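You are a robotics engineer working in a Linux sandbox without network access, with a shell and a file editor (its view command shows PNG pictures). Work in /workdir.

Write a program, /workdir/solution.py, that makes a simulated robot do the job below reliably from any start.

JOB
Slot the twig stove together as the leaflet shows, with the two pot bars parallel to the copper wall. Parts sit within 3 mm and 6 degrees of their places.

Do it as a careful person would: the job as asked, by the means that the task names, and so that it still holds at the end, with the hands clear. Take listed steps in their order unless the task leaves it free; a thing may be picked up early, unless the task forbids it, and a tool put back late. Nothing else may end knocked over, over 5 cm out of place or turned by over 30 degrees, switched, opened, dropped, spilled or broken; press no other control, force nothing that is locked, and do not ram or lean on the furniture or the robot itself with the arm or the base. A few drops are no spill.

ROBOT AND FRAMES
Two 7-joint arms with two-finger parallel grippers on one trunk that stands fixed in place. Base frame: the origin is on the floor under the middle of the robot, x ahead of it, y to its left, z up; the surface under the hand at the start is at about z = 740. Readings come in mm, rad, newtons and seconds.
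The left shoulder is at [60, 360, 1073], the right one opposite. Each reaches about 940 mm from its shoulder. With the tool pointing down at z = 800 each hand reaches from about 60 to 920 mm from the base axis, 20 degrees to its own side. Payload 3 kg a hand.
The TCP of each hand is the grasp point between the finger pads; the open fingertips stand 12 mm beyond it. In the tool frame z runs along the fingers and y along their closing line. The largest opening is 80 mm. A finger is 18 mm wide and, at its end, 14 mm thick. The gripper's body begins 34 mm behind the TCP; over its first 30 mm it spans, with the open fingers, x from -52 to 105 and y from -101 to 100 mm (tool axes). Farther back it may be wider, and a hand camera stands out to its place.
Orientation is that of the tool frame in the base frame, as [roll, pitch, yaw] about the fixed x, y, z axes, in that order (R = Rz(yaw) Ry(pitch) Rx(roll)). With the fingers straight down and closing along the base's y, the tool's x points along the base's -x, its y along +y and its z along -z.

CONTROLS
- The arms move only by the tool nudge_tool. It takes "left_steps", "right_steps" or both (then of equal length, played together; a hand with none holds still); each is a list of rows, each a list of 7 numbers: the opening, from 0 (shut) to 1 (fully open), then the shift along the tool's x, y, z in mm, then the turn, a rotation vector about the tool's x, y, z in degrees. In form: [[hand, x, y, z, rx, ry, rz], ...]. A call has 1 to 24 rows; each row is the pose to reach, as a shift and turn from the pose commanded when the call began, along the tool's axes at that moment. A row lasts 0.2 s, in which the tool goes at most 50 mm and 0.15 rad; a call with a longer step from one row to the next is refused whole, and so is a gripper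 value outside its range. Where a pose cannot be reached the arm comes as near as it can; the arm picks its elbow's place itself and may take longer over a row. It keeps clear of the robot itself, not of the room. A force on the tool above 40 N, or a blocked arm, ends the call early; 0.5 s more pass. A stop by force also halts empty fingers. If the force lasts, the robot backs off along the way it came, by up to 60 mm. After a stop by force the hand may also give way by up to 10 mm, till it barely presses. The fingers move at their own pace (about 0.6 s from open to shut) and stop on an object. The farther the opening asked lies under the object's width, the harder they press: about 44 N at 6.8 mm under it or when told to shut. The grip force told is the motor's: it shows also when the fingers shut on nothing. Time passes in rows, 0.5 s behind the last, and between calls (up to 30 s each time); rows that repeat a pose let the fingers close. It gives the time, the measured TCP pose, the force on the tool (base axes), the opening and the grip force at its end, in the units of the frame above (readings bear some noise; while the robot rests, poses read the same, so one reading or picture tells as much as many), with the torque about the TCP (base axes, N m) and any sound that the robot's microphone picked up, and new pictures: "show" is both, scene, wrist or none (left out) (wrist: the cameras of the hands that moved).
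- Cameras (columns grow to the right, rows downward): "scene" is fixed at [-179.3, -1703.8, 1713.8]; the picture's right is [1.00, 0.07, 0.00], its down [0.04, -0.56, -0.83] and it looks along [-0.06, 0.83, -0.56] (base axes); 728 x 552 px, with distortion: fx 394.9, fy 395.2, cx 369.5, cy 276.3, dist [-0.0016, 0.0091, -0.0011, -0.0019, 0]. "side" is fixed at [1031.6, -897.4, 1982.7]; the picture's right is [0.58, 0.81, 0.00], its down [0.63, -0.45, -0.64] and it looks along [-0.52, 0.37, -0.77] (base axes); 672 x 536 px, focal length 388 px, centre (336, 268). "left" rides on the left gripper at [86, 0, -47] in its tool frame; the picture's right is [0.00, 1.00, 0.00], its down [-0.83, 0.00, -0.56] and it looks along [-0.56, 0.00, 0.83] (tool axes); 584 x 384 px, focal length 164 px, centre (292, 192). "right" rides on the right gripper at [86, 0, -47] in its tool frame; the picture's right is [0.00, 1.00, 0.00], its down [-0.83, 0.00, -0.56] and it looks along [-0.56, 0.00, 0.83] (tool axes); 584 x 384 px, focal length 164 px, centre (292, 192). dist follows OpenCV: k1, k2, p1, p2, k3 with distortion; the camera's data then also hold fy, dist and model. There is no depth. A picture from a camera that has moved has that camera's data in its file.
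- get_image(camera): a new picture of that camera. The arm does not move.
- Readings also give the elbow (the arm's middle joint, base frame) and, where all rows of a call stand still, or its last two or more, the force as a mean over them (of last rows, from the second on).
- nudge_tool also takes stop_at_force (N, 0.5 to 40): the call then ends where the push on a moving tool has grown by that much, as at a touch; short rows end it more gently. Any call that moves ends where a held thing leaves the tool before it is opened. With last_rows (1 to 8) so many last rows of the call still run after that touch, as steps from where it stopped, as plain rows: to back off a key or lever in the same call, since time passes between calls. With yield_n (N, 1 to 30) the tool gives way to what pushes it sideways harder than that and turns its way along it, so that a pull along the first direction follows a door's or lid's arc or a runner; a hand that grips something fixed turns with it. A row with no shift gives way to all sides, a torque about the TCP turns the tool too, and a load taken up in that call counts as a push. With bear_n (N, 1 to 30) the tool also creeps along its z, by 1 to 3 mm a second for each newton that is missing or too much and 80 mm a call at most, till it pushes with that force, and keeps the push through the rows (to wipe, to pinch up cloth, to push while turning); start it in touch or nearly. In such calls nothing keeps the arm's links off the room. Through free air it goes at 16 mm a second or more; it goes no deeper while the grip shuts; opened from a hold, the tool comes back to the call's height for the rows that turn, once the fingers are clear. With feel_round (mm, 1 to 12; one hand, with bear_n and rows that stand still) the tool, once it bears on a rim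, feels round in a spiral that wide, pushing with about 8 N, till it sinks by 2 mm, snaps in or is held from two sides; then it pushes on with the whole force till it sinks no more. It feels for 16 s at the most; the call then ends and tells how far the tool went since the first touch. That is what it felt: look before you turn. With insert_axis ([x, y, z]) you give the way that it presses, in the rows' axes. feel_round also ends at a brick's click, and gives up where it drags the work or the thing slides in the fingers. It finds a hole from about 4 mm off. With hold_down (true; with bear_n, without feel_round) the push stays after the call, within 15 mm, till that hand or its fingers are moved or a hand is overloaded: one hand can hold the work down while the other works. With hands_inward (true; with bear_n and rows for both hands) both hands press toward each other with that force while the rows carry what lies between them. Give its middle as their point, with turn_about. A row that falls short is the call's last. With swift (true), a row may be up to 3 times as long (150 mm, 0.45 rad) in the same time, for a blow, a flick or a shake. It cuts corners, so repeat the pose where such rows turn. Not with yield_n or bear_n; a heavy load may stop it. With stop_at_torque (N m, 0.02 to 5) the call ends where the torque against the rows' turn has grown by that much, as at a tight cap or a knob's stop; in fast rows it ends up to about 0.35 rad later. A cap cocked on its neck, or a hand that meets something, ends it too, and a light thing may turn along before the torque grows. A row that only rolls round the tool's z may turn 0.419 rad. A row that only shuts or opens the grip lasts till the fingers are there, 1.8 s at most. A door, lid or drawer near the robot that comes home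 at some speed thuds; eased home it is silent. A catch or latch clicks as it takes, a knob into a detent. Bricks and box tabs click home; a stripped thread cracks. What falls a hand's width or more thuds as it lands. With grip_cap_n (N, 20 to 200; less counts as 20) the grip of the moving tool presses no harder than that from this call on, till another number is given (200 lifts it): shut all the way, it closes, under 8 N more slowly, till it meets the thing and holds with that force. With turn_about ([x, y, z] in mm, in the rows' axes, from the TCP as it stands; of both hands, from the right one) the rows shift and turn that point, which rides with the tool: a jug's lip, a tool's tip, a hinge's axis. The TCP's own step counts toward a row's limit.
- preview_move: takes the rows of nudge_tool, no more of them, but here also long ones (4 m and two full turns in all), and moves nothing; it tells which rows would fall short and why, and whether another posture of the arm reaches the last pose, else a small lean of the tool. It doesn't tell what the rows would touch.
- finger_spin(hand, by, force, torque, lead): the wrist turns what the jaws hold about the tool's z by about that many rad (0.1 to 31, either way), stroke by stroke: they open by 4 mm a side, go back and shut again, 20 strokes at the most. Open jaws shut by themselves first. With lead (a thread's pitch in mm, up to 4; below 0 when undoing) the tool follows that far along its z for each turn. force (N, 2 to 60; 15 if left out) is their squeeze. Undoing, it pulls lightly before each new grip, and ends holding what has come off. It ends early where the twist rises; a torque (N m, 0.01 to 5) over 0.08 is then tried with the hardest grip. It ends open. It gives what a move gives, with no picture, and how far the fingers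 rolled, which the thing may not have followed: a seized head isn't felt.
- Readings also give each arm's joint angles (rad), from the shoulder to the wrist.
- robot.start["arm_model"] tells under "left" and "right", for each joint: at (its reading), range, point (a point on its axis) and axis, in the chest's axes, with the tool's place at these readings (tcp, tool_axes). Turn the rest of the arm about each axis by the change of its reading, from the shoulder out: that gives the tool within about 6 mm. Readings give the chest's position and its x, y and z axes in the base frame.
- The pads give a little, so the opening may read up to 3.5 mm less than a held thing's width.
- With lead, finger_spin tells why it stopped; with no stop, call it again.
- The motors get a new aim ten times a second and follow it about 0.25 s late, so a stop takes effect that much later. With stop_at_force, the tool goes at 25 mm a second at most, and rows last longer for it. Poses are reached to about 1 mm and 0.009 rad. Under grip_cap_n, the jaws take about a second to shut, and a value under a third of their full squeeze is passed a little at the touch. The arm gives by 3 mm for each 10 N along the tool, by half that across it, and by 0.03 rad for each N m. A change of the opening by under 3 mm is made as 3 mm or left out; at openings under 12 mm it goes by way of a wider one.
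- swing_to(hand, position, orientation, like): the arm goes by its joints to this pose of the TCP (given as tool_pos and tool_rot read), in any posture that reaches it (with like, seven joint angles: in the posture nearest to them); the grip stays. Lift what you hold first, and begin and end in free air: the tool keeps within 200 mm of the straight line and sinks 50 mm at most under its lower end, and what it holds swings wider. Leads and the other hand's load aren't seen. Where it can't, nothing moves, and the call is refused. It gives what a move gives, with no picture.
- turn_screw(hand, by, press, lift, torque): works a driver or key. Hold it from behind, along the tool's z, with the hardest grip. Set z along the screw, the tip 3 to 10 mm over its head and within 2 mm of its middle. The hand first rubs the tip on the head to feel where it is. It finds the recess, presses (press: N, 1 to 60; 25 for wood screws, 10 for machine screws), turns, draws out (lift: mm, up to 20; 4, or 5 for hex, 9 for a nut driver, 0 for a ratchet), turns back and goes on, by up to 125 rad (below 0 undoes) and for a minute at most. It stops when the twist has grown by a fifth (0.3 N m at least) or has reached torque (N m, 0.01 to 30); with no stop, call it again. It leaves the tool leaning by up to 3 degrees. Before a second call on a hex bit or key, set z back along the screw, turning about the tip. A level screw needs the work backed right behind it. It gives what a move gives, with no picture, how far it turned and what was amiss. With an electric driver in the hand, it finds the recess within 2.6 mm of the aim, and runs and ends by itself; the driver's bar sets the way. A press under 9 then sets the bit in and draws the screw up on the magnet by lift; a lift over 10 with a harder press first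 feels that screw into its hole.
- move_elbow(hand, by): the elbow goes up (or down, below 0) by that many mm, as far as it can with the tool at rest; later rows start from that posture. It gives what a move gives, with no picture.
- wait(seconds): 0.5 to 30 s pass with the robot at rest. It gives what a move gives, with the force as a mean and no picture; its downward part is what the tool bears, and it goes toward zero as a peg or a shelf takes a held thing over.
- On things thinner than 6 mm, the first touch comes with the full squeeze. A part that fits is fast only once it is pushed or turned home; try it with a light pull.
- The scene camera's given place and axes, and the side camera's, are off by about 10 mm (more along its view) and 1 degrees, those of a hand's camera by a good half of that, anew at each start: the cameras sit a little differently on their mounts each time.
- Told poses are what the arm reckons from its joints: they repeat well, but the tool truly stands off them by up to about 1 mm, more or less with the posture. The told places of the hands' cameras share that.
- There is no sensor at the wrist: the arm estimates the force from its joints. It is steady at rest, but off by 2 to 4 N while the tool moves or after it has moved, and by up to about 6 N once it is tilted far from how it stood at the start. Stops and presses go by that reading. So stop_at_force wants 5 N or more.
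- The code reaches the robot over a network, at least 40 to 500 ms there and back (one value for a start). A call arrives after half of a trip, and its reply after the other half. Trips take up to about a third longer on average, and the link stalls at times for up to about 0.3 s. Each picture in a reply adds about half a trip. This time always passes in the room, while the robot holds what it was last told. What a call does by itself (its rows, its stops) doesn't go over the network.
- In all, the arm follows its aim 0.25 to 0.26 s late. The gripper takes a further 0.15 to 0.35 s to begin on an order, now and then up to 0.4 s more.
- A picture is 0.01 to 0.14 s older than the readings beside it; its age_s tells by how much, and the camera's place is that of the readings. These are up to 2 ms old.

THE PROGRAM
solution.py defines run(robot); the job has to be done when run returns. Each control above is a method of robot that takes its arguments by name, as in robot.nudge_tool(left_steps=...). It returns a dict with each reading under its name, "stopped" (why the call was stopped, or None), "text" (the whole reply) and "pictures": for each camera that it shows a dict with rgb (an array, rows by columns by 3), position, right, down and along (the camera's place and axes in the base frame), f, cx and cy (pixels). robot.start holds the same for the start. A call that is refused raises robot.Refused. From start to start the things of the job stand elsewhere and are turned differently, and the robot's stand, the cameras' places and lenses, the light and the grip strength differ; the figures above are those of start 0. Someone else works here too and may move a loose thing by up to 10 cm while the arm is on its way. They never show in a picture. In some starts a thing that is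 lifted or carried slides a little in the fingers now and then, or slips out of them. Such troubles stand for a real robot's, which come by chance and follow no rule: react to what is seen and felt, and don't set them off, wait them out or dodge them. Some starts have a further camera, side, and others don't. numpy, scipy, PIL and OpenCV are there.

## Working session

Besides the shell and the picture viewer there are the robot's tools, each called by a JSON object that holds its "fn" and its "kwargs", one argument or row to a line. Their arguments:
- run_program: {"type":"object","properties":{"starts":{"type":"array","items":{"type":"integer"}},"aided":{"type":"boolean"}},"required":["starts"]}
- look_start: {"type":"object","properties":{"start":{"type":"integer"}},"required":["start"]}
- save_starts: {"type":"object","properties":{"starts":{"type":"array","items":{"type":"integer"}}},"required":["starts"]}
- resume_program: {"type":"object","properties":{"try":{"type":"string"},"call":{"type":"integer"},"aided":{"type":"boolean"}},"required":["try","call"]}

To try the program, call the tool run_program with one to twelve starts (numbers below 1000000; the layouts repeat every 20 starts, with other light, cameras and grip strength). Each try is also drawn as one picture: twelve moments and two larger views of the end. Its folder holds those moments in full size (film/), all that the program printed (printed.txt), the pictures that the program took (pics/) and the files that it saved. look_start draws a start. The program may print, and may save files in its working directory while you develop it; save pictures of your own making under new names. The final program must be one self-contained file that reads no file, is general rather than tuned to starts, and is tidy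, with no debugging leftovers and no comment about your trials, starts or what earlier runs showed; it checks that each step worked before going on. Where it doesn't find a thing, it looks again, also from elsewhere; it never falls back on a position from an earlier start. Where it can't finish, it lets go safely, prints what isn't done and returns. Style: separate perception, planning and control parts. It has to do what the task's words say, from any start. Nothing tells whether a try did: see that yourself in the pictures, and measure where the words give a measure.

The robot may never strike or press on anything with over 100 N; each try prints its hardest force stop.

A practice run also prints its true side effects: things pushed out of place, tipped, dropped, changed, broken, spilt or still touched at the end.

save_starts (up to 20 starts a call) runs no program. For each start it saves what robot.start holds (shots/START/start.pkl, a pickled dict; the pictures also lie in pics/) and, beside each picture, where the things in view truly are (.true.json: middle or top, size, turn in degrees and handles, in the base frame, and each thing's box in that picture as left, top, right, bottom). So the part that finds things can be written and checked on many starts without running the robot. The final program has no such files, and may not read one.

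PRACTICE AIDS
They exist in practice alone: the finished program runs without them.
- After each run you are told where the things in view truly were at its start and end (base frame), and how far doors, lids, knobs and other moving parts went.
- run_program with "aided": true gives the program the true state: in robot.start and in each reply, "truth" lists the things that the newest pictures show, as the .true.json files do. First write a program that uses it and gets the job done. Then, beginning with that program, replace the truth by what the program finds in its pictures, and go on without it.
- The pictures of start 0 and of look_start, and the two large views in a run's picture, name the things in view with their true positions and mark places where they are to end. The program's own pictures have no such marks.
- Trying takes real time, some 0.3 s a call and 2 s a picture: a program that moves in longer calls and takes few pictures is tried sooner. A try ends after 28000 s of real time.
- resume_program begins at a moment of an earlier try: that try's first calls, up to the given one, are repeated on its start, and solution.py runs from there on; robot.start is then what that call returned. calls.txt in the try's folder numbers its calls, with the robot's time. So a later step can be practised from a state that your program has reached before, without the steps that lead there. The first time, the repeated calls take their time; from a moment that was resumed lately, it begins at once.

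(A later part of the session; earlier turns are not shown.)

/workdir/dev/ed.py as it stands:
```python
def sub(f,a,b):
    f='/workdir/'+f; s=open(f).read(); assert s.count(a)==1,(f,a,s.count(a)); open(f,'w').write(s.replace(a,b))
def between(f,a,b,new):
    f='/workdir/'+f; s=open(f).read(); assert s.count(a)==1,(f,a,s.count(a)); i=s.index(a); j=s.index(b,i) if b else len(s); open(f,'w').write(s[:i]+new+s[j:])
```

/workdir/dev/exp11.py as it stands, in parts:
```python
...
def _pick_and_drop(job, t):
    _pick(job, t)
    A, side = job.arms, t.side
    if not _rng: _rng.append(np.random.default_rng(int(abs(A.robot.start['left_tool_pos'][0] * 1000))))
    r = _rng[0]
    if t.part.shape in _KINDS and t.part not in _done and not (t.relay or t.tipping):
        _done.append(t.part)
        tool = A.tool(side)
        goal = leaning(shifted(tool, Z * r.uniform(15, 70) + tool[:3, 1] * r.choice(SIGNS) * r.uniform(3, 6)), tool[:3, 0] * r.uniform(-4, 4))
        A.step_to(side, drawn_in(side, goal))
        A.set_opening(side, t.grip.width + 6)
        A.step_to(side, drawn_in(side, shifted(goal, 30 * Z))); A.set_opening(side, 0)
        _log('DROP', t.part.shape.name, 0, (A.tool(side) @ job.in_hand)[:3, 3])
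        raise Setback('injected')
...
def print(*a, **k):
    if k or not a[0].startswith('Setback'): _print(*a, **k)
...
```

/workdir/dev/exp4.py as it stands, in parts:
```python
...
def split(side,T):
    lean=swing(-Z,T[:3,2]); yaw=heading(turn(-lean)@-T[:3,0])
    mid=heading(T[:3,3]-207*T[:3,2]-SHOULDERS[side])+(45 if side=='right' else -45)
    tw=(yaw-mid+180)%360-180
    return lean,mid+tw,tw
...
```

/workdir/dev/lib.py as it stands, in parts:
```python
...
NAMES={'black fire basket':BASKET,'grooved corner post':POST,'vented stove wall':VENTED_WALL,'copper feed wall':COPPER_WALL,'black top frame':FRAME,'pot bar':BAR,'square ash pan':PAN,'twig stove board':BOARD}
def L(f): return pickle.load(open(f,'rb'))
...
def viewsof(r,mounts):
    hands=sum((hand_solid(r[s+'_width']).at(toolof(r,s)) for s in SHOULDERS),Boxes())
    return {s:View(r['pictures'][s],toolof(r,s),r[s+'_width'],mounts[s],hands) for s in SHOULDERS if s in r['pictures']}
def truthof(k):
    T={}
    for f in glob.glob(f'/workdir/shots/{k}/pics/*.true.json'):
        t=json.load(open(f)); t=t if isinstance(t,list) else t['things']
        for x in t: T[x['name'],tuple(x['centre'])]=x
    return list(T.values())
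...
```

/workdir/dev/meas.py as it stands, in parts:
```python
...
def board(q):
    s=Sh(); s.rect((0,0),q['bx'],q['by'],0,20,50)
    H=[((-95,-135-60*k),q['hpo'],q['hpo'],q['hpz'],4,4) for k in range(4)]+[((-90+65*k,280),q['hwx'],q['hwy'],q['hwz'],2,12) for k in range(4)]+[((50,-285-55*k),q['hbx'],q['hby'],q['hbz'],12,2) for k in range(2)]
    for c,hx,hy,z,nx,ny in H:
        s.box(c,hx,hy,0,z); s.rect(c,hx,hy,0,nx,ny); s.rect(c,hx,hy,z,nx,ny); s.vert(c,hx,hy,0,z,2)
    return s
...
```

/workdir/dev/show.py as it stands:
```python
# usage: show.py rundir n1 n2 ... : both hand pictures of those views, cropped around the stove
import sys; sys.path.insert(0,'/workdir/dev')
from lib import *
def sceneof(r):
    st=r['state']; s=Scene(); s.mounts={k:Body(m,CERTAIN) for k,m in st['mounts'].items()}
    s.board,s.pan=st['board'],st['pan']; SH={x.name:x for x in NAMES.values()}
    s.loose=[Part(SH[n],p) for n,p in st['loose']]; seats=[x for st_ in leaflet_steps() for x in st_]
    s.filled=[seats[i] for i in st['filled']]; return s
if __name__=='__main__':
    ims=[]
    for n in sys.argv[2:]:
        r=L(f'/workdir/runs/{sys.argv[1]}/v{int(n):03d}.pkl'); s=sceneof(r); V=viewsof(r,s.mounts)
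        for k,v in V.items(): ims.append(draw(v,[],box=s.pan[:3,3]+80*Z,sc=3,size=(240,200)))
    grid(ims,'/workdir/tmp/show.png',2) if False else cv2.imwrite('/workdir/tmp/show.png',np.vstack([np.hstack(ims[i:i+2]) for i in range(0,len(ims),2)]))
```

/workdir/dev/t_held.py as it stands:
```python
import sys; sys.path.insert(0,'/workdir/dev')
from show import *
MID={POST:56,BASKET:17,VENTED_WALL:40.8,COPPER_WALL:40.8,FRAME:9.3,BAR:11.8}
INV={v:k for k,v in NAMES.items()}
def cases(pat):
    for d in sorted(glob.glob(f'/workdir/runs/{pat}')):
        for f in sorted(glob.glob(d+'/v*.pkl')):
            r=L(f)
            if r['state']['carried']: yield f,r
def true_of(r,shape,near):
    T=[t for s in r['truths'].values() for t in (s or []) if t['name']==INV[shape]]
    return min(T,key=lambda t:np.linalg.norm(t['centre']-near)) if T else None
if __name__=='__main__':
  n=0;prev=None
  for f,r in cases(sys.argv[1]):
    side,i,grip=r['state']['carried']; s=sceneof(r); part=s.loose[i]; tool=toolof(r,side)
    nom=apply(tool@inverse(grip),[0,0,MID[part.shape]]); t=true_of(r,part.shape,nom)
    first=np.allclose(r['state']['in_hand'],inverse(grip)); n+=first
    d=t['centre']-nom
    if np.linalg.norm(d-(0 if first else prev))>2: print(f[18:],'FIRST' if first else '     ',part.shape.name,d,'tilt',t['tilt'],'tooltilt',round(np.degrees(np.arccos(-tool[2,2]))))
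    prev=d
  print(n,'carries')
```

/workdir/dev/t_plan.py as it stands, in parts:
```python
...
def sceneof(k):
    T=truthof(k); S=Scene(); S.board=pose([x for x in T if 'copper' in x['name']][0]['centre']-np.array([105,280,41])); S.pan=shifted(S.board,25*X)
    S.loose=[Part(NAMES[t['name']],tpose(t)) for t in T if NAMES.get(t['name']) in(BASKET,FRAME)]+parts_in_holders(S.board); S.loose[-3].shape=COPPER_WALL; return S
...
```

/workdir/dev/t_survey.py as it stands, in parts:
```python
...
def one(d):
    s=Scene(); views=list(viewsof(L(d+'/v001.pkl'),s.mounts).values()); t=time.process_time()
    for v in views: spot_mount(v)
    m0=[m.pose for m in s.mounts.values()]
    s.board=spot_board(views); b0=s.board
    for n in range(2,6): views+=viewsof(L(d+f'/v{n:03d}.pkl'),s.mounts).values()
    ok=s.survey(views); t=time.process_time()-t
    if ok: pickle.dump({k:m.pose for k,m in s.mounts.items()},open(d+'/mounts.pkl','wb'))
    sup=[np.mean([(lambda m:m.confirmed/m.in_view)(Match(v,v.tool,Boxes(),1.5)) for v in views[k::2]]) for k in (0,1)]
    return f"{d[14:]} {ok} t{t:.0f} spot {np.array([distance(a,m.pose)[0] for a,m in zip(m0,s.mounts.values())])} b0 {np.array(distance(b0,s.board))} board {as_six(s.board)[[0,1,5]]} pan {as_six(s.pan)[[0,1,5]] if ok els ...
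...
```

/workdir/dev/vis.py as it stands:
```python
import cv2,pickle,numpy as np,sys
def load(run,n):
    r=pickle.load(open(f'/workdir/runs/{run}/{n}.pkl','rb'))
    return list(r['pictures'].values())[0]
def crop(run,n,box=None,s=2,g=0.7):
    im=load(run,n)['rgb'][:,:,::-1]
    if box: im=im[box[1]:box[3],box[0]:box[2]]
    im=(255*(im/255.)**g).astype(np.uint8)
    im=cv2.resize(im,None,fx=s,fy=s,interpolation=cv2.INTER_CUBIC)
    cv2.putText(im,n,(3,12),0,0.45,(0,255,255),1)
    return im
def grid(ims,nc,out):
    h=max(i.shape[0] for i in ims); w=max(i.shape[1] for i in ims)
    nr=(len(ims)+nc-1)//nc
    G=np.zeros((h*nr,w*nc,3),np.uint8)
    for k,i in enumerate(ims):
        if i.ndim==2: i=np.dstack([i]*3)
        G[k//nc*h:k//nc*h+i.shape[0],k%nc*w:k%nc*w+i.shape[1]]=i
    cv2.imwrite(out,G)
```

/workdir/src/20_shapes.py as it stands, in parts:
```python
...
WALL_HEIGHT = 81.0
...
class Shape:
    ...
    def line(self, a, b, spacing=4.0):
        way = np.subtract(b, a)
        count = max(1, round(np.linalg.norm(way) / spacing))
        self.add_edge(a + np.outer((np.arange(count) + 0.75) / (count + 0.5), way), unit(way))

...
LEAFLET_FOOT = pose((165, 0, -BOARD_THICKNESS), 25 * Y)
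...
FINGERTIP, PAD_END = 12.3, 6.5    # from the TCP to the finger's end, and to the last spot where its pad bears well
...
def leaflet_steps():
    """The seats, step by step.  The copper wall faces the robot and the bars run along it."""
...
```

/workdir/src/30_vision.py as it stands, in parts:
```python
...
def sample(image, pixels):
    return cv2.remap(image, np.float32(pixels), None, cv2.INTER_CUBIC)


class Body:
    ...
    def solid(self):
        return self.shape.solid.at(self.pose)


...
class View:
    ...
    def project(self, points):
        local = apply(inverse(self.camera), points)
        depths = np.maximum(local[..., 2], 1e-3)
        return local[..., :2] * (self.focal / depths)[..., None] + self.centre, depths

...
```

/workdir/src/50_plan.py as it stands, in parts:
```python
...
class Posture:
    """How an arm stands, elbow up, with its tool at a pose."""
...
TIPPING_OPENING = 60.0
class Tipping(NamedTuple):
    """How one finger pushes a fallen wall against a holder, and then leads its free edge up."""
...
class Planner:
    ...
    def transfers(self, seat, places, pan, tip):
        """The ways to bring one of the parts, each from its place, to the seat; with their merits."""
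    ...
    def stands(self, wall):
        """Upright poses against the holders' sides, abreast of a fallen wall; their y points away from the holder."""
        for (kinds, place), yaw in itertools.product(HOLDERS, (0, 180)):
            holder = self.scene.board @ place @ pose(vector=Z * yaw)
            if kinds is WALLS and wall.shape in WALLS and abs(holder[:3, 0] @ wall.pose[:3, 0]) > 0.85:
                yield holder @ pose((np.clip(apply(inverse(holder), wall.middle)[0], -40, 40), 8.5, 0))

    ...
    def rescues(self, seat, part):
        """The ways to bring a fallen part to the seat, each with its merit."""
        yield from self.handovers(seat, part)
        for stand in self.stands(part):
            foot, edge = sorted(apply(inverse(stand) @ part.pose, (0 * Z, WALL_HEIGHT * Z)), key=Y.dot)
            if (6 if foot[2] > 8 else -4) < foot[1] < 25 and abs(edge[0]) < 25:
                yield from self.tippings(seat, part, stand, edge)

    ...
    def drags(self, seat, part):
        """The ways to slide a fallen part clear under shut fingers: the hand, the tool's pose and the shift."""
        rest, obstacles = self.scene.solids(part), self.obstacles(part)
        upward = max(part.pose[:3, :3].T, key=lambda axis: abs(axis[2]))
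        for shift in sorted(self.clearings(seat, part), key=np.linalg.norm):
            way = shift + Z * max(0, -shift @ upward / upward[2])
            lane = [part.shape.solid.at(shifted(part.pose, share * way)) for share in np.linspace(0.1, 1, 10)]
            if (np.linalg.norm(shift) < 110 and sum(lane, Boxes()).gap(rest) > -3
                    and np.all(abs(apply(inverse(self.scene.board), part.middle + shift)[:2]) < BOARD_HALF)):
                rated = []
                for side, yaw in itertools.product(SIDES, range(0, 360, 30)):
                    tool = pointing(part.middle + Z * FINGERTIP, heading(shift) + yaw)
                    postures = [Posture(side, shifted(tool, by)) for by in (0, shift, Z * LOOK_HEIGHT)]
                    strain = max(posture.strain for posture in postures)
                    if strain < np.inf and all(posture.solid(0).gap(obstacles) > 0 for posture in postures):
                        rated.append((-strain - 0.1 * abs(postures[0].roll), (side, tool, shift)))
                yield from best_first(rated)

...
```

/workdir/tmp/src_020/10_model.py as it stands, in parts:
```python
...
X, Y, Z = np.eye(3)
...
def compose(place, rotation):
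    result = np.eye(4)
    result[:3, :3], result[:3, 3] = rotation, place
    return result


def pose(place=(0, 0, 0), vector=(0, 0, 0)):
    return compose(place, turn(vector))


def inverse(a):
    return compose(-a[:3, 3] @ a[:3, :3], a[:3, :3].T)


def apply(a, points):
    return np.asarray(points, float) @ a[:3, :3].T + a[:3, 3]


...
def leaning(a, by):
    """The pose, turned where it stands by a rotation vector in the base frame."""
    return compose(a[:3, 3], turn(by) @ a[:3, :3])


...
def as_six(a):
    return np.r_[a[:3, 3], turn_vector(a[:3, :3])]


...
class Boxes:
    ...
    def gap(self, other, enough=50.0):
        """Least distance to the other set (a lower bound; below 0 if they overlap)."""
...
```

```bash
cd /workdir/dev; cat > t_tip.py <<'E'
from t_held import *
r=L('/workdir/runs/021_start6/v050.pkl'); s=sceneof(r); part=s.loose[r['state']['astray']]; P=Planner(s)
seat=leaflet_steps()[2][2]
print(as_six(part.pose), part.middle)
for stand in P.stands(part):
    foot, edge = sorted(apply(inverse(stand) @ part.pose, (0 * Z, WALL_HEIGHT * Z)), key=Y.dot)
    if abs(foot[1])>30: continue
    print(foot,edge)
    obstacles=P.obstacles(part)
    spots = (0, edge[1] + 12, max(1, edge[2] - 3)), (0, WALL_HEIGHT - 10, 19 if edge[2] > 8 else 1)
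    for merit, transfer in P.transfers(seat, {part: stand}, s.pan, 0):
        slanted = leaning(transfer.grasp, -12 * stand[:3, 0])[:3, :3]
        pad = Y * np.sign(slanted[:, 1] @ stand[:3, 1]) * TIPPING_OPENING / 2 + Z * PAD_END
        tipping = Tipping(pad, *(compose(apply(stand, spot), slanted) @ pose(-pad) for spot in spots))
        p = Posture(transfer.side, tipping.behind)
        print(transfer.side,transfer.grip.cost,merit,p.strain,p.solid(TIPPING_OPENING).gap(obstacles),p.solid(None).gap(obstacles),p.stretch,p.roll,p.bend)
print(len(list(P.rescues(seat,part))))
E
python t_tip.py
```

```text
[445.94 308.88 749.61  67.16  66.76  71.72] [486.37 309.17 751.97]
[0.26 3.43 5.57] [-0.26 84.29  0.85]
left 10 -27.34298687094296 inf 1.2257613597727222 42.129484337292375 309.3224754888928 34.5842849496247 -15.270163446042757
left 0 -16.394026110201523 inf 2.6875721252491402 47.07873632945828 303.8140986514414 49.6814222450794 -12.773806903773805
left 10 -26.875416239413553 inf 1.2257613597727328 33.179490795985785 302.7850750589705 -118.42680998763748 -16.764471296924803
left 20 -33.1254723053394 inf -0.05789068583898427 14.21358998101416 306.10775335943646 -114.87711860318907 -23.954137120782647
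left 30 -53.75041782276965 inf -5.393717906465085 -5.393717906465085 314.14330764140607 -115.0008468987746 -32.423498026196
left 40 -94.75191942949053 9.804379520939007 -24.438536092197012 -24.438536092197012 327.32144909424176 -116.34131107590795 41.55408458135454
right 20 -118.32391436512088 69.64692922973094 -0.05789068583887769 11.409043488653943 635.6246416492536 -10.50612380669557 15.324458241650799
right 30 -134.5148044628124 80.63907464052035 -5.393717906465135 -5.393717906465135 622.0547969555565 27.32391933199159 6.862547528284911
right 40 -162.25527805823498 inf -24.438536092196816 -24.438536092196816 614.854373455795 61.89272030187897 -15.485266824515351
0
```

```bash
cd /workdir; python -c "
import pickle; s=pickle.load(open('shots/0/start.pkl','rb')); m=s['arm_model']['left']
print([j['range'] for j in m['joints']] if 'joints' in m else m)"
```

```text
{'at': [0.09948, -0.08325, 0.11659, 2.08898, 0.01082, 1.13499, 0.21136], 'range': [[-2.86234, 2.86234], [-1.72788, 1.72788], [-2.86234, 2.86234], [0.10472, 3.03687], [-2.86234, 2.86234], [-0.57596, 3.12414], [-3.64774, 2.07694]], 'point': [[60.0, 360.0, 0.0], [60.0, 360.0, 0.0], [33.9, 362.6, 314.9], [114.2, 345.0, 321.7], [488.4, 263.9, 234.5], [488.4, 263.9, 234.5], [574.5, 245.4, 127.5]], 'axis': [[0.0, 0.0, -1.0], [0.0992, 0.9951, 0.0], [0.0827, -0.0082, -0.9965], [0.2139, 0.9768, 0.0097], [-0.8865, 0.1899, 0.4219], [0.2094, 0.9778, -0.0002], [-0.0002, 0.0002, 1.0]], 'slides': [False, False, False, False, False, False, False], 'tcp': [574.5, 245.4, 27.5], 'tool_axes': [[-1.0, -0.0004, -0.0002], [-0.0004, 1.0, -0.0002], [0.0002, -0.0002, -1.0]]}
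```

```bash
cd /workdir; cat > /tmp/e.py <<'E'
import sys; sys.path.insert(0,'/workdir/dev')
from ed import *
f='src/50_plan.py'
sub(f,'''            pad = Y * np.sign(slanted[:, 1] @ stand[:3, 1]) * TIPPING_OPENING / 2 + Z * PAD_END
''','''            pad = (Y * np.sign(slanted[:, 1] @ stand[:3, 1]) * TIPPING_OPENING / 2
                   + Z * (PAD_END + 6 * abs(slanted[2, 0])))
''')
sub(f,'if (np.linalg.norm(shift) < 110 and','if (8 < np.linalg.norm(shift) < 110 and')
f='dev/exp11.py'
sub(f,"and not (t.relay or t.tipping):","and not (t.relay or t.tipping) and not any(abs(p.pose[2,2])<.9 for p in job.scene.loose):")
E
python /tmp/e.py; cd dev; python t_tip.py | tail -1; cd ..; dev/build.sh dev/exp11.py
```

```text
1
2023 solution.py
```

{"fn": "run_program", "kwargs": {
  "starts": [6,7,12,15,9,3],
  "aided": true
}}

```text
start 6: the program ran to its end; ended at 1619 s after 567 calls; force stops 0; side effects: twig feed is still touched; picture: runs/022_start6/film.png
truly, at the start (base frame, mm): black fire basket middle [628.0, 181.0, 766.0], turned -102.0 degrees; grooved corner post middle [534.0, -105.0, 805.0], turned -90.0 degrees; grooved corner post middle [534.0, -165.0, 805.0], turned -90.0 degrees; grooved corner post middle [534.0, -225.0, 805.0], turned -90.0 degrees; grooved corner post middle [534.0, -285.0, 805.0], turned -90.0 degrees; vented stove wall middle [540.0, 310.0, 790.0], turned -90.0 degrees; vented stove wall middle [605.0, 310.0, 790.0], turned -90.0 degrees; vented stove wall middle [670.0, 310.0, 790.0], turned -90.0 degrees; copper feed wall middle [734.0, 310.0, 790.0], turned -90.0 degrees; black top frame middle [667.0, -139.0, 758.0], turned -81.0 degrees; pot bar middle [679.0, -255.0, 761.0], turned 0.0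 degrees; pot bar middle [679.0, -310.0, 761.0], turned 0.0 degrees; square ash pan middle [654.0, 30.0, 765.0], turned -90.0 degrees; twig stove board middle [629.0, 30.0, 751.0], turned -90.0 degrees; twig stove leaflet middle [914.0, -75.0, 873.0], turned -87.0 degrees
truly, at the end (base frame, mm): black fire basket middle [652.0, 30.0, 778.0], turned -7.0 degrees; grooved corner post middle [707.0, -24.0, 817.0], turned -90.0 degrees; grooved corner post middle [706.0, 84.0, 817.0], turned 90.0 degrees; grooved corner post middle [598.0, -25.0, 817.0], turned -90.0 degrees; grooved corner post middle [598.0, 84.0, 817.0], turned -90.0 degrees; vented stove wall middle [653.0, -25.0, 822.0], turned 0.0 degrees; vented stove wall middle [652.0, 84.0, 822.0], turned -180.0 degrees; vented stove wall middle [707.0, 29.0, 822.0], turned -89.0 degrees; copper feed wall middle [520.0, 430.0, 1011.0], turned -61.0 degrees; black top frame middle [666.0, -139.0, 758.0], turned -80.0 degrees; pot bar middle [679.0, -255.0, 761.0], turned 0.0 degrees; pot bar middle [679.0, -310.0, 761.0], turned 0.0 degrees; twig stove board middle [627.0, 29.0, 751.0], turned -90.0 degrees; square ash pan middle [652.0, 30.0, 765.0], turned -90.0 degrees; twig stove leaflet middle [914.0, -75.0, 873.0], turned -87.0 degrees
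Not done; not in place: copper wall, top frame, pot bar, pot bar

start 7: the program ran to its end; ended at 784 s after 375 calls; force stops 0; side effects: none; picture: runs/022_start7/film.png
truly, at the start (base frame, mm): black fire basket middle [524.0, -70.0, 765.0], turned -132.0 degrees; grooved corner post middle [584.0, -155.0, 805.0], turned -90.0 degrees; grooved corner post middle [584.0, -215.0, 805.0], turned -90.0 degrees; grooved corner post middle [584.0, -275.0, 805.0], turned -90.0 degrees; grooved corner post middle [584.0, -335.0, 805.0], turned -90.0 degrees; vented stove wall middle [590.0, 260.0, 790.0], turned -90.0 degrees; vented stove wall middle [655.0, 260.0, 790.0], turned -90.0 degrees; vented stove wall middle [720.0, 260.0, 790.0], turned -90.0 degrees; copper feed wall middle [784.0, 260.0, 790.0], turned -90.0 degrees; black top frame middle [729.0, -195.0, 758.0], turned -90.0 degrees; pot bar middle [729.0, -305.0, 761.0], turned 0.0 degrees; pot bar middle [729.0, -360.0, 761.0], turned 0.0 degrees; square ash pan middle [704.0, -20.0, 765.0], turned -90.0 degrees; twig stove board middle [679.0, -20.0, 751.0], turned -90.0 degrees
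truly, at the end (base frame, mm): black fire basket middle [705.0, -20.0, 778.0], turned -173.0 degrees; grooved corner post middle [758.0, -74.0, 817.0], turned -90.0 degrees; grooved corner post middle [650.0, -74.0, 817.0], turned -90.0 degrees; grooved corner post middle [650.0, 34.0, 817.0], turned -90.0 degrees; grooved corner post middle [758.0, 34.0, 817.0], turned -180.0 degrees; vented stove wall middle [704.0, 34.0, 822.0], turned 0.0 degrees; vented stove wall middle [758.0, -20.0, 822.0], turned -90.0 degrees; vented stove wall middle [705.0, -74.0, 822.0], turned 0.0 degrees; copper feed wall middle [775.0, 283.0, 764.0], turned -88.0 degrees; black top frame middle [704.0, -20.0, 872.0], turned -90.0 degrees; pot bar middle [726.0, -20.0, 878.0], turned 90.0 degrees; pot bar middle [682.0, -20.0, 878.0], turned 90.0 degrees
Not done; not in place: copper wall

start 12: the program ran to its end; ended at 1354 s after 513 calls; force stops 0; side effects: none; picture: runs/022_start12/film.png
truly, at the start (base frame, mm): black fire basket middle [610.0, 61.0, 766.0], turned -122.0 degrees; grooved corner post middle [634.0, -55.0, 805.0], turned -90.0 degrees; grooved corner post middle [634.0, -115.0, 805.0], turned -90.0 degrees; grooved corner post middle [634.0, -175.0, 805.0], turned -90.0 degrees; grooved corner post middle [634.0, -235.0, 805.0], turned -90.0 degrees; vented stove wall middle [640.0, 360.0, 790.0], turned -90.0 degrees; vented stove wall middle [705.0, 360.0, 790.0], turned -90.0 degrees; vented stove wall middle [770.0, 360.0, 790.0], turned -90.0 degrees; copper feed wall middle [834.0, 360.0, 790.0], turned -90.0 degrees; black top frame middle [779.0, -95.0, 758.0], turned -90.0 degrees; pot bar middle [779.0, -205.0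, 761.0], turned 0.0 degrees; pot bar middle [779.0, -260.0, 761.0], turned 0.0 degrees; twig stove board middle [729.0, 80.0, 751.0], turned -90.0 degrees; square ash pan middle [754.0, 80.0, 765.0], turned -90.0 degrees
truly, at the end (base frame, mm): black fire basket middle [757.0, 80.0, 778.0], turned -97.0 degrees; grooved corner post middle [811.0, 134.0, 817.0], turned 0.0 degrees; grooved corner post middle [703.0, 134.0, 817.0], turned 180.0 degrees; grooved corner post middle [703.0, 26.0, 817.0], turned -90.0 degrees; grooved corner post middle [811.0, 26.0, 817.0], turned 180.0 degrees; vented stove wall middle [703.0, 80.0, 822.0], turned -90.0 degrees; vented stove wall middle [758.0, 135.0, 822.0], turned 0.0 degrees; vented stove wall middle [811.0, 80.0, 822.0], turned -91.0 degrees; copper feed wall middle [874.0, 360.0, 754.0], turned -90.0 degrees; black top frame middle [758.0, 80.0, 873.0], turned -90.0 degrees; pot bar middle [784.0, -231.0, 751.0], turned -4.0 degrees; pot bar middle [780.0, 81.0, 879.0], turned 90.0 degrees
Not done; not in place: pot bar

start 15: the program ran to its end; ended at 924 s after 405 calls; force stops 0; side effects: none; picture: runs/022_start15/film.png
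truly, at the start (base frame, mm): black fire basket middle [423.0, 120.0, 765.0], turned -18.0 degrees; grooved corner post middle [484.0, -5.0, 805.0], turned -90.0 degrees; grooved corner post middle [484.0, -65.0, 805.0], turned -90.0 degrees; grooved corner post middle [484.0, -125.0, 805.0], turned -90.0 degrees; grooved corner post middle [484.0, -185.0, 805.0], turned -90.0 degrees; vented stove wall middle [490.0, 410.0, 790.0], turned -90.0 degrees; vented stove wall middle [555.0, 410.0, 790.0], turned -90.0 degrees; vented stove wall middle [620.0, 410.0, 790.0], turned -90.0 degrees; copper feed wall middle [684.0, 410.0, 790.0], turned -90.0 degrees; black top frame middle [592.0, -60.0, 758.0], turned -79.0 degrees; pot bar middle [629.0, -155.0, 761.0], turned 0.0 degrees; pot bar middle [629.0, -210.0, 761.0], turned 0.0 degrees; square ash pan middle [604.0, 130.0, 765.0], turned -90.0 degrees; twig stove board middle [579.0, 130.0, 751.0], turned -90.0 degrees
truly, at the end (base frame, mm): black fire basket middle [604.0, 130.0, 778.0], turned 5.0 degrees; grooved corner post middle [658.0, 184.0, 817.0], turned -90.0 degrees; grooved corner post middle [658.0, 76.0, 817.0], turned -90.0 degrees; grooved corner post middle [550.0, 76.0, 817.0], turned -90.0 degrees; grooved corner post middle [550.0, 184.0, 817.0], turned -90.0 degrees; vented stove wall middle [605.0, 76.0, 822.0], turned 0.0 degrees; vented stove wall middle [658.0, 130.0, 822.0], turned -90.0 degrees; vented stove wall middle [605.0, 185.0, 822.0], turned -180.0 degrees; copper feed wall middle [550.0, 130.0, 822.0], turned -90.0 degrees; black top frame middle [605.0, 130.0, 872.0], turned -90.0 degrees; pot bar middle [630.0, -177.0, 751.0], turned -1.0 degrees; pot bar middle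 [627.0, 131.0, 878.0], turned 90.0 degrees; teal pack towel middle [615.0, -612.0, 761.0], its own corners [[711.0, -531.0, 741.0], [686.0, -605.0, 741.0], [575.0, -714.0, 758.0], [632.0, -541.0, 747.0]], 22% lying open
Not done; not in place: pot bar

start 9: the program ran to its end; ended at 1712 s after 589 calls; force stops 0; side effects: none; picture: runs/022_start9/film.png
truly, at the start (base frame, mm): black fire basket middle [525.0, 6.0, 766.0], turned 84.0 degrees; grooved corner post middle [584.0, -205.0, 805.0], turned -90.0 degrees; grooved corner post middle [584.0, -265.0, 805.0], turned -90.0 degrees; grooved corner post middle [584.0, -325.0, 805.0], turned -90.0 degrees; grooved corner post middle [584.0, -385.0, 805.0], turned -90.0 degrees; vented stove wall middle [590.0, 210.0, 790.0], turned -90.0 degrees; vented stove wall middle [655.0, 210.0, 790.0], turned -90.0 degrees; vented stove wall middle [720.0, 210.0, 790.0], turned -90.0 degrees; copper feed wall middle [784.0, 210.0, 790.0], turned -90.0 degrees; black top frame middle [729.0, -245.0, 758.0], turned -90.0 degrees; pot bar middle [729.0, -355.0, 761.0], turned 0.0 degrees; pot bar middle [729.0, -410.0, 761.0], turned 0.0 degrees; square ash pan middle [704.0, -70.0, 765.0], turned -90.0 degrees; twig stove board middle [679.0, -70.0, 751.0], turned -90.0 degrees
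truly, at the end (base frame, mm): black fire basket middle [704.0, -69.0, 778.0], turned 175.0 degrees; grooved corner post middle [758.0, -124.0, 817.0], turned -90.0 degrees; grooved corner post middle [650.0, -124.0, 817.0], turned -90.0 degrees; grooved corner post middle [650.0, -16.0, 817.0], turned -90.0 degrees; grooved corner post middle [758.0, -16.0, 817.0], turned 180.0 degrees; vented stove wall middle [704.0, -124.0, 822.0], turned 0.0 degrees; vented stove wall middle [758.0, -70.0, 822.0], turned -90.0 degrees; vented stove wall middle [704.0, -16.0, 822.0], turned 0.0 degrees; copper feed wall middle [839.0, 201.0, 748.0], turned -84.0 degrees; black top frame middle [703.0, -70.0, 872.0], turned -90.0 degrees; pot bar middle [726.0, -69.0, 878.0], turned 90.0 degrees; pot bar middle [682.0, -70.0, 878.0], turned 90.0 degrees
Not done; not in place: copper wall

start 3: the program ran to its end; ended at 979 s after 514 calls; force stops 0; side effects: none; picture: runs/022_start3/film.png
truly, at the start (base frame, mm): black fire basket middle [610.0, -10.0, 766.0], turned 54.0 degrees; grooved corner post middle [634.0, -105.0, 805.0], turned -90.0 degrees; grooved corner post middle [634.0, -165.0, 805.0], turned -90.0 degrees; grooved corner post middle [634.0, -225.0, 805.0], turned -90.0 degrees; grooved corner post middle [634.0, -285.0, 805.0], turned -90.0 degrees; vented stove wall middle [640.0, 310.0, 790.0], turned -90.0 degrees; vented stove wall middle [705.0, 310.0, 790.0], turned -90.0 degrees; vented stove wall middle [770.0, 310.0, 790.0], turned -90.0 degrees; copper feed wall middle [834.0, 310.0, 790.0], turned -90.0 degrees; black top frame middle [747.0, -156.0, 758.0], turned 70.0 degrees; pot bar middle [779.0,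 -255.0, 761.0], turned 0.0 degrees; pot bar middle [779.0, -310.0, 761.0], turned 0.0 degrees; square ash pan middle [754.0, 30.0, 765.0], turned -90.0 degrees; twig stove board middle [729.0, 30.0, 751.0], turned -90.0 degrees
truly, at the end (base frame, mm): black fire basket middle [754.0, 31.0, 778.0], turned 76.0 degrees; grooved corner post middle [808.0, 84.0, 817.0], turned 0.0 degrees; grooved corner post middle [700.0, 84.0, 817.0], turned 180.0 degrees; grooved corner post middle [700.0, -24.0, 817.0], turned -90.0 degrees; grooved corner post middle [808.0, -24.0, 817.0], turned 180.0 degrees; vented stove wall middle [755.0, -23.0, 822.0], turned 0.0 degrees; vented stove wall middle [754.0, 84.0, 822.0], turned 0.0 degrees; vented stove wall middle [808.0, 30.0, 822.0], turned -90.0 degrees; copper feed wall middle [700.0, 31.0, 822.0], turned -90.0 degrees; black top frame middle [754.0, 30.0, 873.0], turned 90.0 degrees; pot bar middle [732.0, 30.0, 879.0], turned 90.0 degrees; pot bar middle [776.0, 31.0, 879.0], turned 90.0 degrees
The stove is assembled.
```

```bash
cd /workdir; cat dev/tr2.py | head -30; for k in 6 7 12; do python dev/tr2.py 022_start$k | grep -v "SEATED True\|injected\|post\|basket" | cut -c1-140 | awk '{$1=$1};1' | head -48; done
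```

```text
# short trace with the truth beside each find
import re,sys,pickle,numpy as np
MID={'post':56,'basket':17,'wall':40.8,'frame':9.3,'bar':11.8}
from scipy.spatial.transform import Rotation as R
for run in sys.argv[1:]:
    print('==',run); v=0; out=[]
    for l in open(f'/workdir/runs/{run}/log.txt'):
        l=' '.join(l.split()[1:])
        if l.startswith('views'): v=int(l.split()[1])
        elif l.startswith('DROP'): out.append('\n'+' '.join(l.split()[:3]))
        elif l.startswith('FIND'):
            p=np.array(re.search(r'\[(.*)\]',l)[1].split(),float); k=l.split()[2]; r=R.from_rotvec(p[3:],degrees=True); m=p[:3]+r.apply([0,0,MID[k]])
            T=[t for n in range(v-2,v+1) for x in pickle.load(open(f'/workdir/runs/{run}/v{n:03d}.pkl','rb'))['truths'].values() for t in x or [] if k in t['name'] and (k!='wall' or l.split()[1] in t['name'])]
            t=min(T,key=lambda t:np.linalg.norm(t['centre']-m)) if T else dict(centre=m*0,tilt=0)
            out.append(f"v{v} notfound" if 'False' in l else f"v{v} find({m[0]:.0f},{m[1]:.0f},{m[2]:.0f} t{t['tilt']} e{np.linalg.norm(t['centre']-m):.0f})")
        elif re.match('PLAN (DRAG|TIP|RELAY)',l): out.append(l.split()[1]+(str(np.array(re.search(r'\[(.*)\]',l)[1].split(),float)[:2].round().astype(int)) if '[' in l else ''))
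        elif l.startswith('SETBACK') and 'injected' not in l: out.append('!'+re.sub('the |vented |copper |wall |pot bar |to its place|corner post |a ','',' '.join(l.split()[3:]))[:40])
        elif l.startswith('SEATED') and out: out.append(l[:11])
    print('; '.join(out))
== 022_start6

DROP copper wall; v49 find(694,311,764 t90 e0); SEATED Fals; DRAG[-13 0]; !no hand can bring ; v53 find(444,126,776 t97 e310); SEATED Fals
== 022_start7

== 022_start12

DROP vented wall; v28 find(702,359,788 t3 e2); SEATED Fals;
```

```bash
cd /workdir; python dev/tr2.py 022_start{6,7,12,15,9,3} | sed 's/SEATED Fals; //g; s/SEATED True/OK/g; s/!no hand can bring /!nh/g' | grep -v '^$' | cut -c1-700
```

```text
== 022_start6
DROP vented wall; v24 find(668,310,789 t0 e1); OK; 
DROP vented wall; v31 find(641,310,764 t90 e1); OK; DRAG[-26   0]; !nh; v38 find(626,310,764 t90 e0); DRAG[-11   0]; !nh; v42 find(619,311,762 t107 e1); TIP[660 311]; OK; 
DROP copper wall; v49 find(694,311,764 t90 e0); DRAG[-13   0]; !nh; v53 find(444,126,776 t97 e310); !is not seen where it was; v57 notfound; v63 notfound; !is nowhere to be seen; v66 notfound; v72 notfound; !is nowhere to be seen; v75 notfound; v81 notfound; !is nowhere to be seen; v84 notfound; v90 notfound; !is nowhere to be seen; v93 notfound; v99 notfound; !is nowhere to be seen; v102 notfound; v108 notfound; !is nowhere to be seen; v111 find(444,2,785 t102 e176); !is not seen where it was; !could not be put in; !right arm fell short of its aim; !right arm fell short of its aim; !right arm fell short of its aim; !right arm fell short of its aim; !right arm fell short of its aim; !right a
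== 022_start7
DROP vented wall; v24 find(621,260,783 t56 e1); OK; OK; DRAG[-14   0]; !nh; v34 find(628,260,764 t90 e1); DRAG[13  0]; !nh; v38 find(638,260,761 t74 e0); TIP[597 260]; OK; 
DROP copper wall; v45 find(775,282,763 t109 e1); !nh; v48 find(775,283,764 t109 e1); !nh; v51 find(775,283,764 t109 e1); !nh; v54 find(775,283,764 t109 e1); !nh; v57 find(775,283,764 t109 e1); !nh; v60 find(775,283,764 t109 e0); !nh; v63 find(775,283,764 t109 e1); !nh; v66 find(775,283,764 t109 e1); !nh; v69 find(775,283,764 t109 e0); !nh; !could not be put in; OK; OK; OK
== 022_start12
DROP vented wall; v24 find(757,24,824 t1 e338); OK; 
DROP vented wall; v28 find(702,359,788 t3 e2); 
DROP vented wall; v32 find(767,361,789 t3 e1); OK; OK; 
DROP copper wall; v42 find(576,512,772 t110 e327); !nh; v45 find(658,360,765 t110 e207); DRAG[-8  0]; !nh; v49 find(658,360,765 t110 e208); DRAG[35  0]; !nh; v53 find(679,360,765 t110 e187); DRAG[78  0]; !nh; v57 notfound; v63 find(734,359,766 t110 e140); DRAG[-20   0]; !nh; v67 find(715,360,765 t110 e159); DRAG[-22   0]; !nh; v71 find(697,360,762 t110 e178); TIP[648 360]; OK; OK; 
DROP pot bar; v81 find(783,-231,753 t90 e2); OK; !nh; v87 find(783,-232,752 t90 e2); !nh; v90 find(783,-232,752 t90 e2); !nh; v93 find(783,-232,752 t90 e2); !nh; v96 find(783,-231,752 t90 e2); !nh; v99 find(783,-232,752 t90 e2); !nh; v102 find(783,-232,752 t90 e2); !nh; v105 find(783,-232,752 t90 e2); !nh; v108 find(783,-231,752 t90 e2); !nh; !could not be put in
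== 022_start15
DROP vented wall; v25 find(586,410,784 t57 e0); OK; OK; DRAG[-15   0]; !nh; v35 find(580,410,764 t90 e1); DRAG[-14   0]; !nh; v39 find(571,410,761 t74 e0); TIP[610 410]; OK; 
DROP copper wall; v46 find(637,410,761 t74 e1); TIP[675 410]; OK; OK; 
DROP pot bar; v56 find(629,-177,753 t90 e2); OK; !nh; v62 find(629,-177,753 t90 e2); !nh; v65 find(629,-177,753 t90 e2); !nh; v68 find(629,-177,753 t90 e2); !nh; v71 find(629,-177,753 t90 e2); !nh; v74 find(629,-177,753 t90 e2); !nh; v77 find(629,-177,753 t90 e2); !nh; v80 find(629,-177,753 t90 e2); !nh; v83 find(629,-177,753 t90 e2); !nh; !could not be put in
== 022_start9
DROP vented wall; v24 find(652,211,790 t3 e1); 
DROP vented wall; v28 find(704,-123,823 t90 e338); OK; 
DROP vented wall; v32 find(588,211,790 t2 e1); OK; v38 notfound; v44 find(697,209,765 t90 e1); OK; DRAG[-31   0]; !nh; v51 find(674,210,765 t90 e2); DRAG[-31   0]; !nh; v55 find(654,210,765 t90 e1); DRAG[-10   0]; !nh; v59 find(648,210,765 t90 e1); DRAG[18  0]; !nh; v63 find(665,210,763 t71 e1); TIP[711 210]; OK; 
DROP copper wall; v70 notfound; v76 notfound; !is nowhere to be seen; v79 find(528,364,773 t99 e352); !nh; v82 find(711,225,781 t99 e134); !nh; v85 find(675,43,778 t99 e230); !nh; v88 find(483,-108,777 t99 e472); !is not seen where it was; v92 notfound; v98 notfound; !is nowhere to be seen; v101 notfound; v107 notfound; !is nowhere to be seen; v110 notfound; v116 notfound; !is nowhere to be seen; v119 notfound; v125 notfound; !is nowhere to be seen; !could not be put in; OK; OK; OK
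== 022_start3
!fire basket does not go in; v19 find(610,-10,766 t0 e1); OK; OK; OK; OK; OK; 
DROP vented wall; v38 find(637,309,790 t3 e0); 
DROP vented wall; v42 find(725,309,765 t90 e1); OK; OK; DRAG[-10   0]; !nh; v52 find(723,309,765 t90 e1); DRAG[-8  0]; !nh; v56 find(719,309,763 t107 e1); TIP[761 309]; OK; 
DROP copper wall; v64 find(790,319,765 t90 e1); DRAG[-15   0]; !nh; v68 find(779,320,764 t74 e1); TIP[826 320]; OK; OK; 
DROP pot bar; v79 find(779,-233,752 t90 e1); OK; DRAG[ 0 30]; !nh; v86 find(781,-205,751 t90 e1); RELAY; OK
```

```bash
cd /workdir/dev; cat > /tmp/l.py <<'E'
import sys; sys.path.insert(0,'/workdir/dev')
from lib import *
for k in range(20):
    T=truthof(k); b=[t for t in T if 'board' in t['name']][0]
    print(k,[(t['name'][-12:],(np.subtract(t['centre'],b['centre'])).astype(int).tolist(),np.int32(t.get('size',0)).tolist()) for t in T if t['name'] not in NAMES and 'centre' in t and abs(t['centre'][1]-b['centre'][1])<560 and abs(t['centre'][0]-b['centre'][0])<420])
E
python /tmp/l.py; grep -B12 -m1 "FIND" ../runs/022_start12/log.txt | cut -c1-120 | tail -5;  grep -B3 -m2 "FIND" ../runs/022_start9/log.txt | cut -c1-120 | tail -4
```

```text
0 []
1 []
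 264.9     fit vented wall 0.14/15 [ 0.12  0.15  1.06  1.65 -0.89 -0.15]
 264.9     fit vented wall 0.64/42 [-0.12 -0.25  1.57  1.88  0.11  0.07]
 264.9     fit vented wall 0.14/45 [ 0.07  1.06  1.54  1.52 -2.41  0.  ]
 264.9     fit vented wall 0.11/121 [ 0.17  0.17 -0.74  0.72 -0.16 -0.3 ]
 264.9 FIND vented wall True [756.54  25.24 782.77   1.88   0.12   0.36]
 294.7     fit vented wall 0.68/18 [ 0.23 -0.08  1.22  0.13  0.11  0.07]
 294.7     fit vented wall 0.28/20 [ 0.08  0.24 -0.29  0.77  0.24  0.07]
 294.7     fit vented wall 0.11/149 [ 0.06  0.41 -1.37  0.65  0.35  0.58]
 294.7 FIND vented wall True [ 703.83 -123.32  782.44    0.13    0.11   -0.01]Traceback (most recent call last):
  File "/tmp/l.py", line 4, in <module>
    T=truthof(k); b=[t for t in T if 'board' in t['name']][0]
                    ~~~~~~~~~~~~~~~~~~~~~~~~~~~~~~~~~~~~~~^^^
IndexError: list index out of range
```

View /workdir/start0/pics/000_left.png

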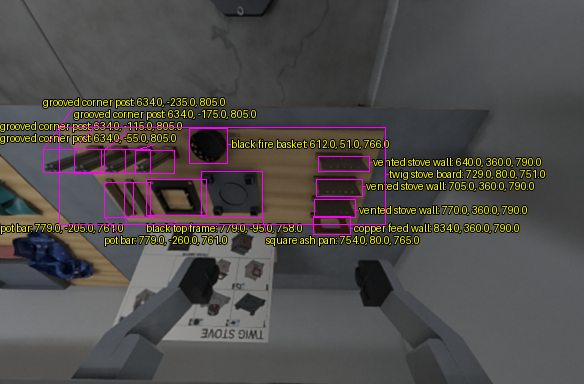

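```bash
cd /workdir/dev; cat > /tmp/l.py <<'E'
import sys; sys.path.insert(0,'/workdir/dev')
from show import *
ims=[];done=set()
for d in sorted(glob.glob('/workdir/runs/0[12]*'),reverse=True):
    k=int(d.split('start')[1])%20
    if k in done or not os.path.exists(d+'/v006.pkl'): continue
    try: s=sceneof(L(d+'/v006.pkl'))
    except Exception as e: continue
    done.add(k)
    V=viewsof(L(d+'/v001.pkl'),s.mounts)
    g=np.moveaxis(np.mgrid[:1,560:-560:-3,300:-30:-3][0],0,-1).transpose(1,0,2)+(12,0,0)
    a,b=[sample(v.image,v.project(apply(s.board@LEAFLET_FOOT,g))[0]) for v in V.values()]
    im=np.clip(np.maximum(a,b)*1.2,0,255).astype('u1')[...,::-1].copy()
    for y in (280,0): cv2.line(im,((560-y)//3,90),((560-y)//3,110),(0,0,255))
    cv2.putText(im,str(k),(2,14),0,.5,(0,255,255)); ims.append((k,im))
grid([i for k,i in sorted(ims,key=lambda x:x[0])],3,'/workdir/tmp/show.png')
E
python /tmp/l.py
```

```text
(no output)
```

View /workdir/tmp/show.png

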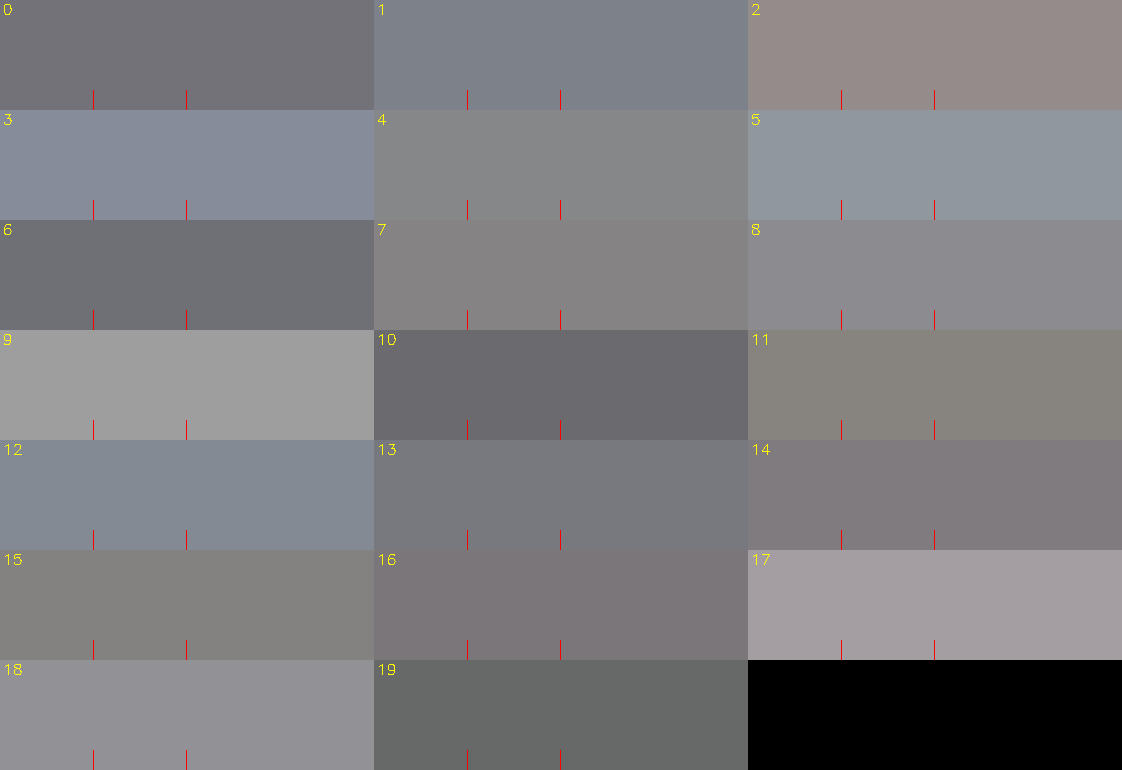

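```bash
cd /workdir/dev; sed -i 's/g=np.moveaxis.*/g=np.moveaxis(np.mgrid[:1,560:-560:-3,300:-30:-3][:,0],0,-1).transpose(1,0,2)+(25,0,0)/' /tmp/l.py; python /tmp/l.py
```

```text
(no output)
```

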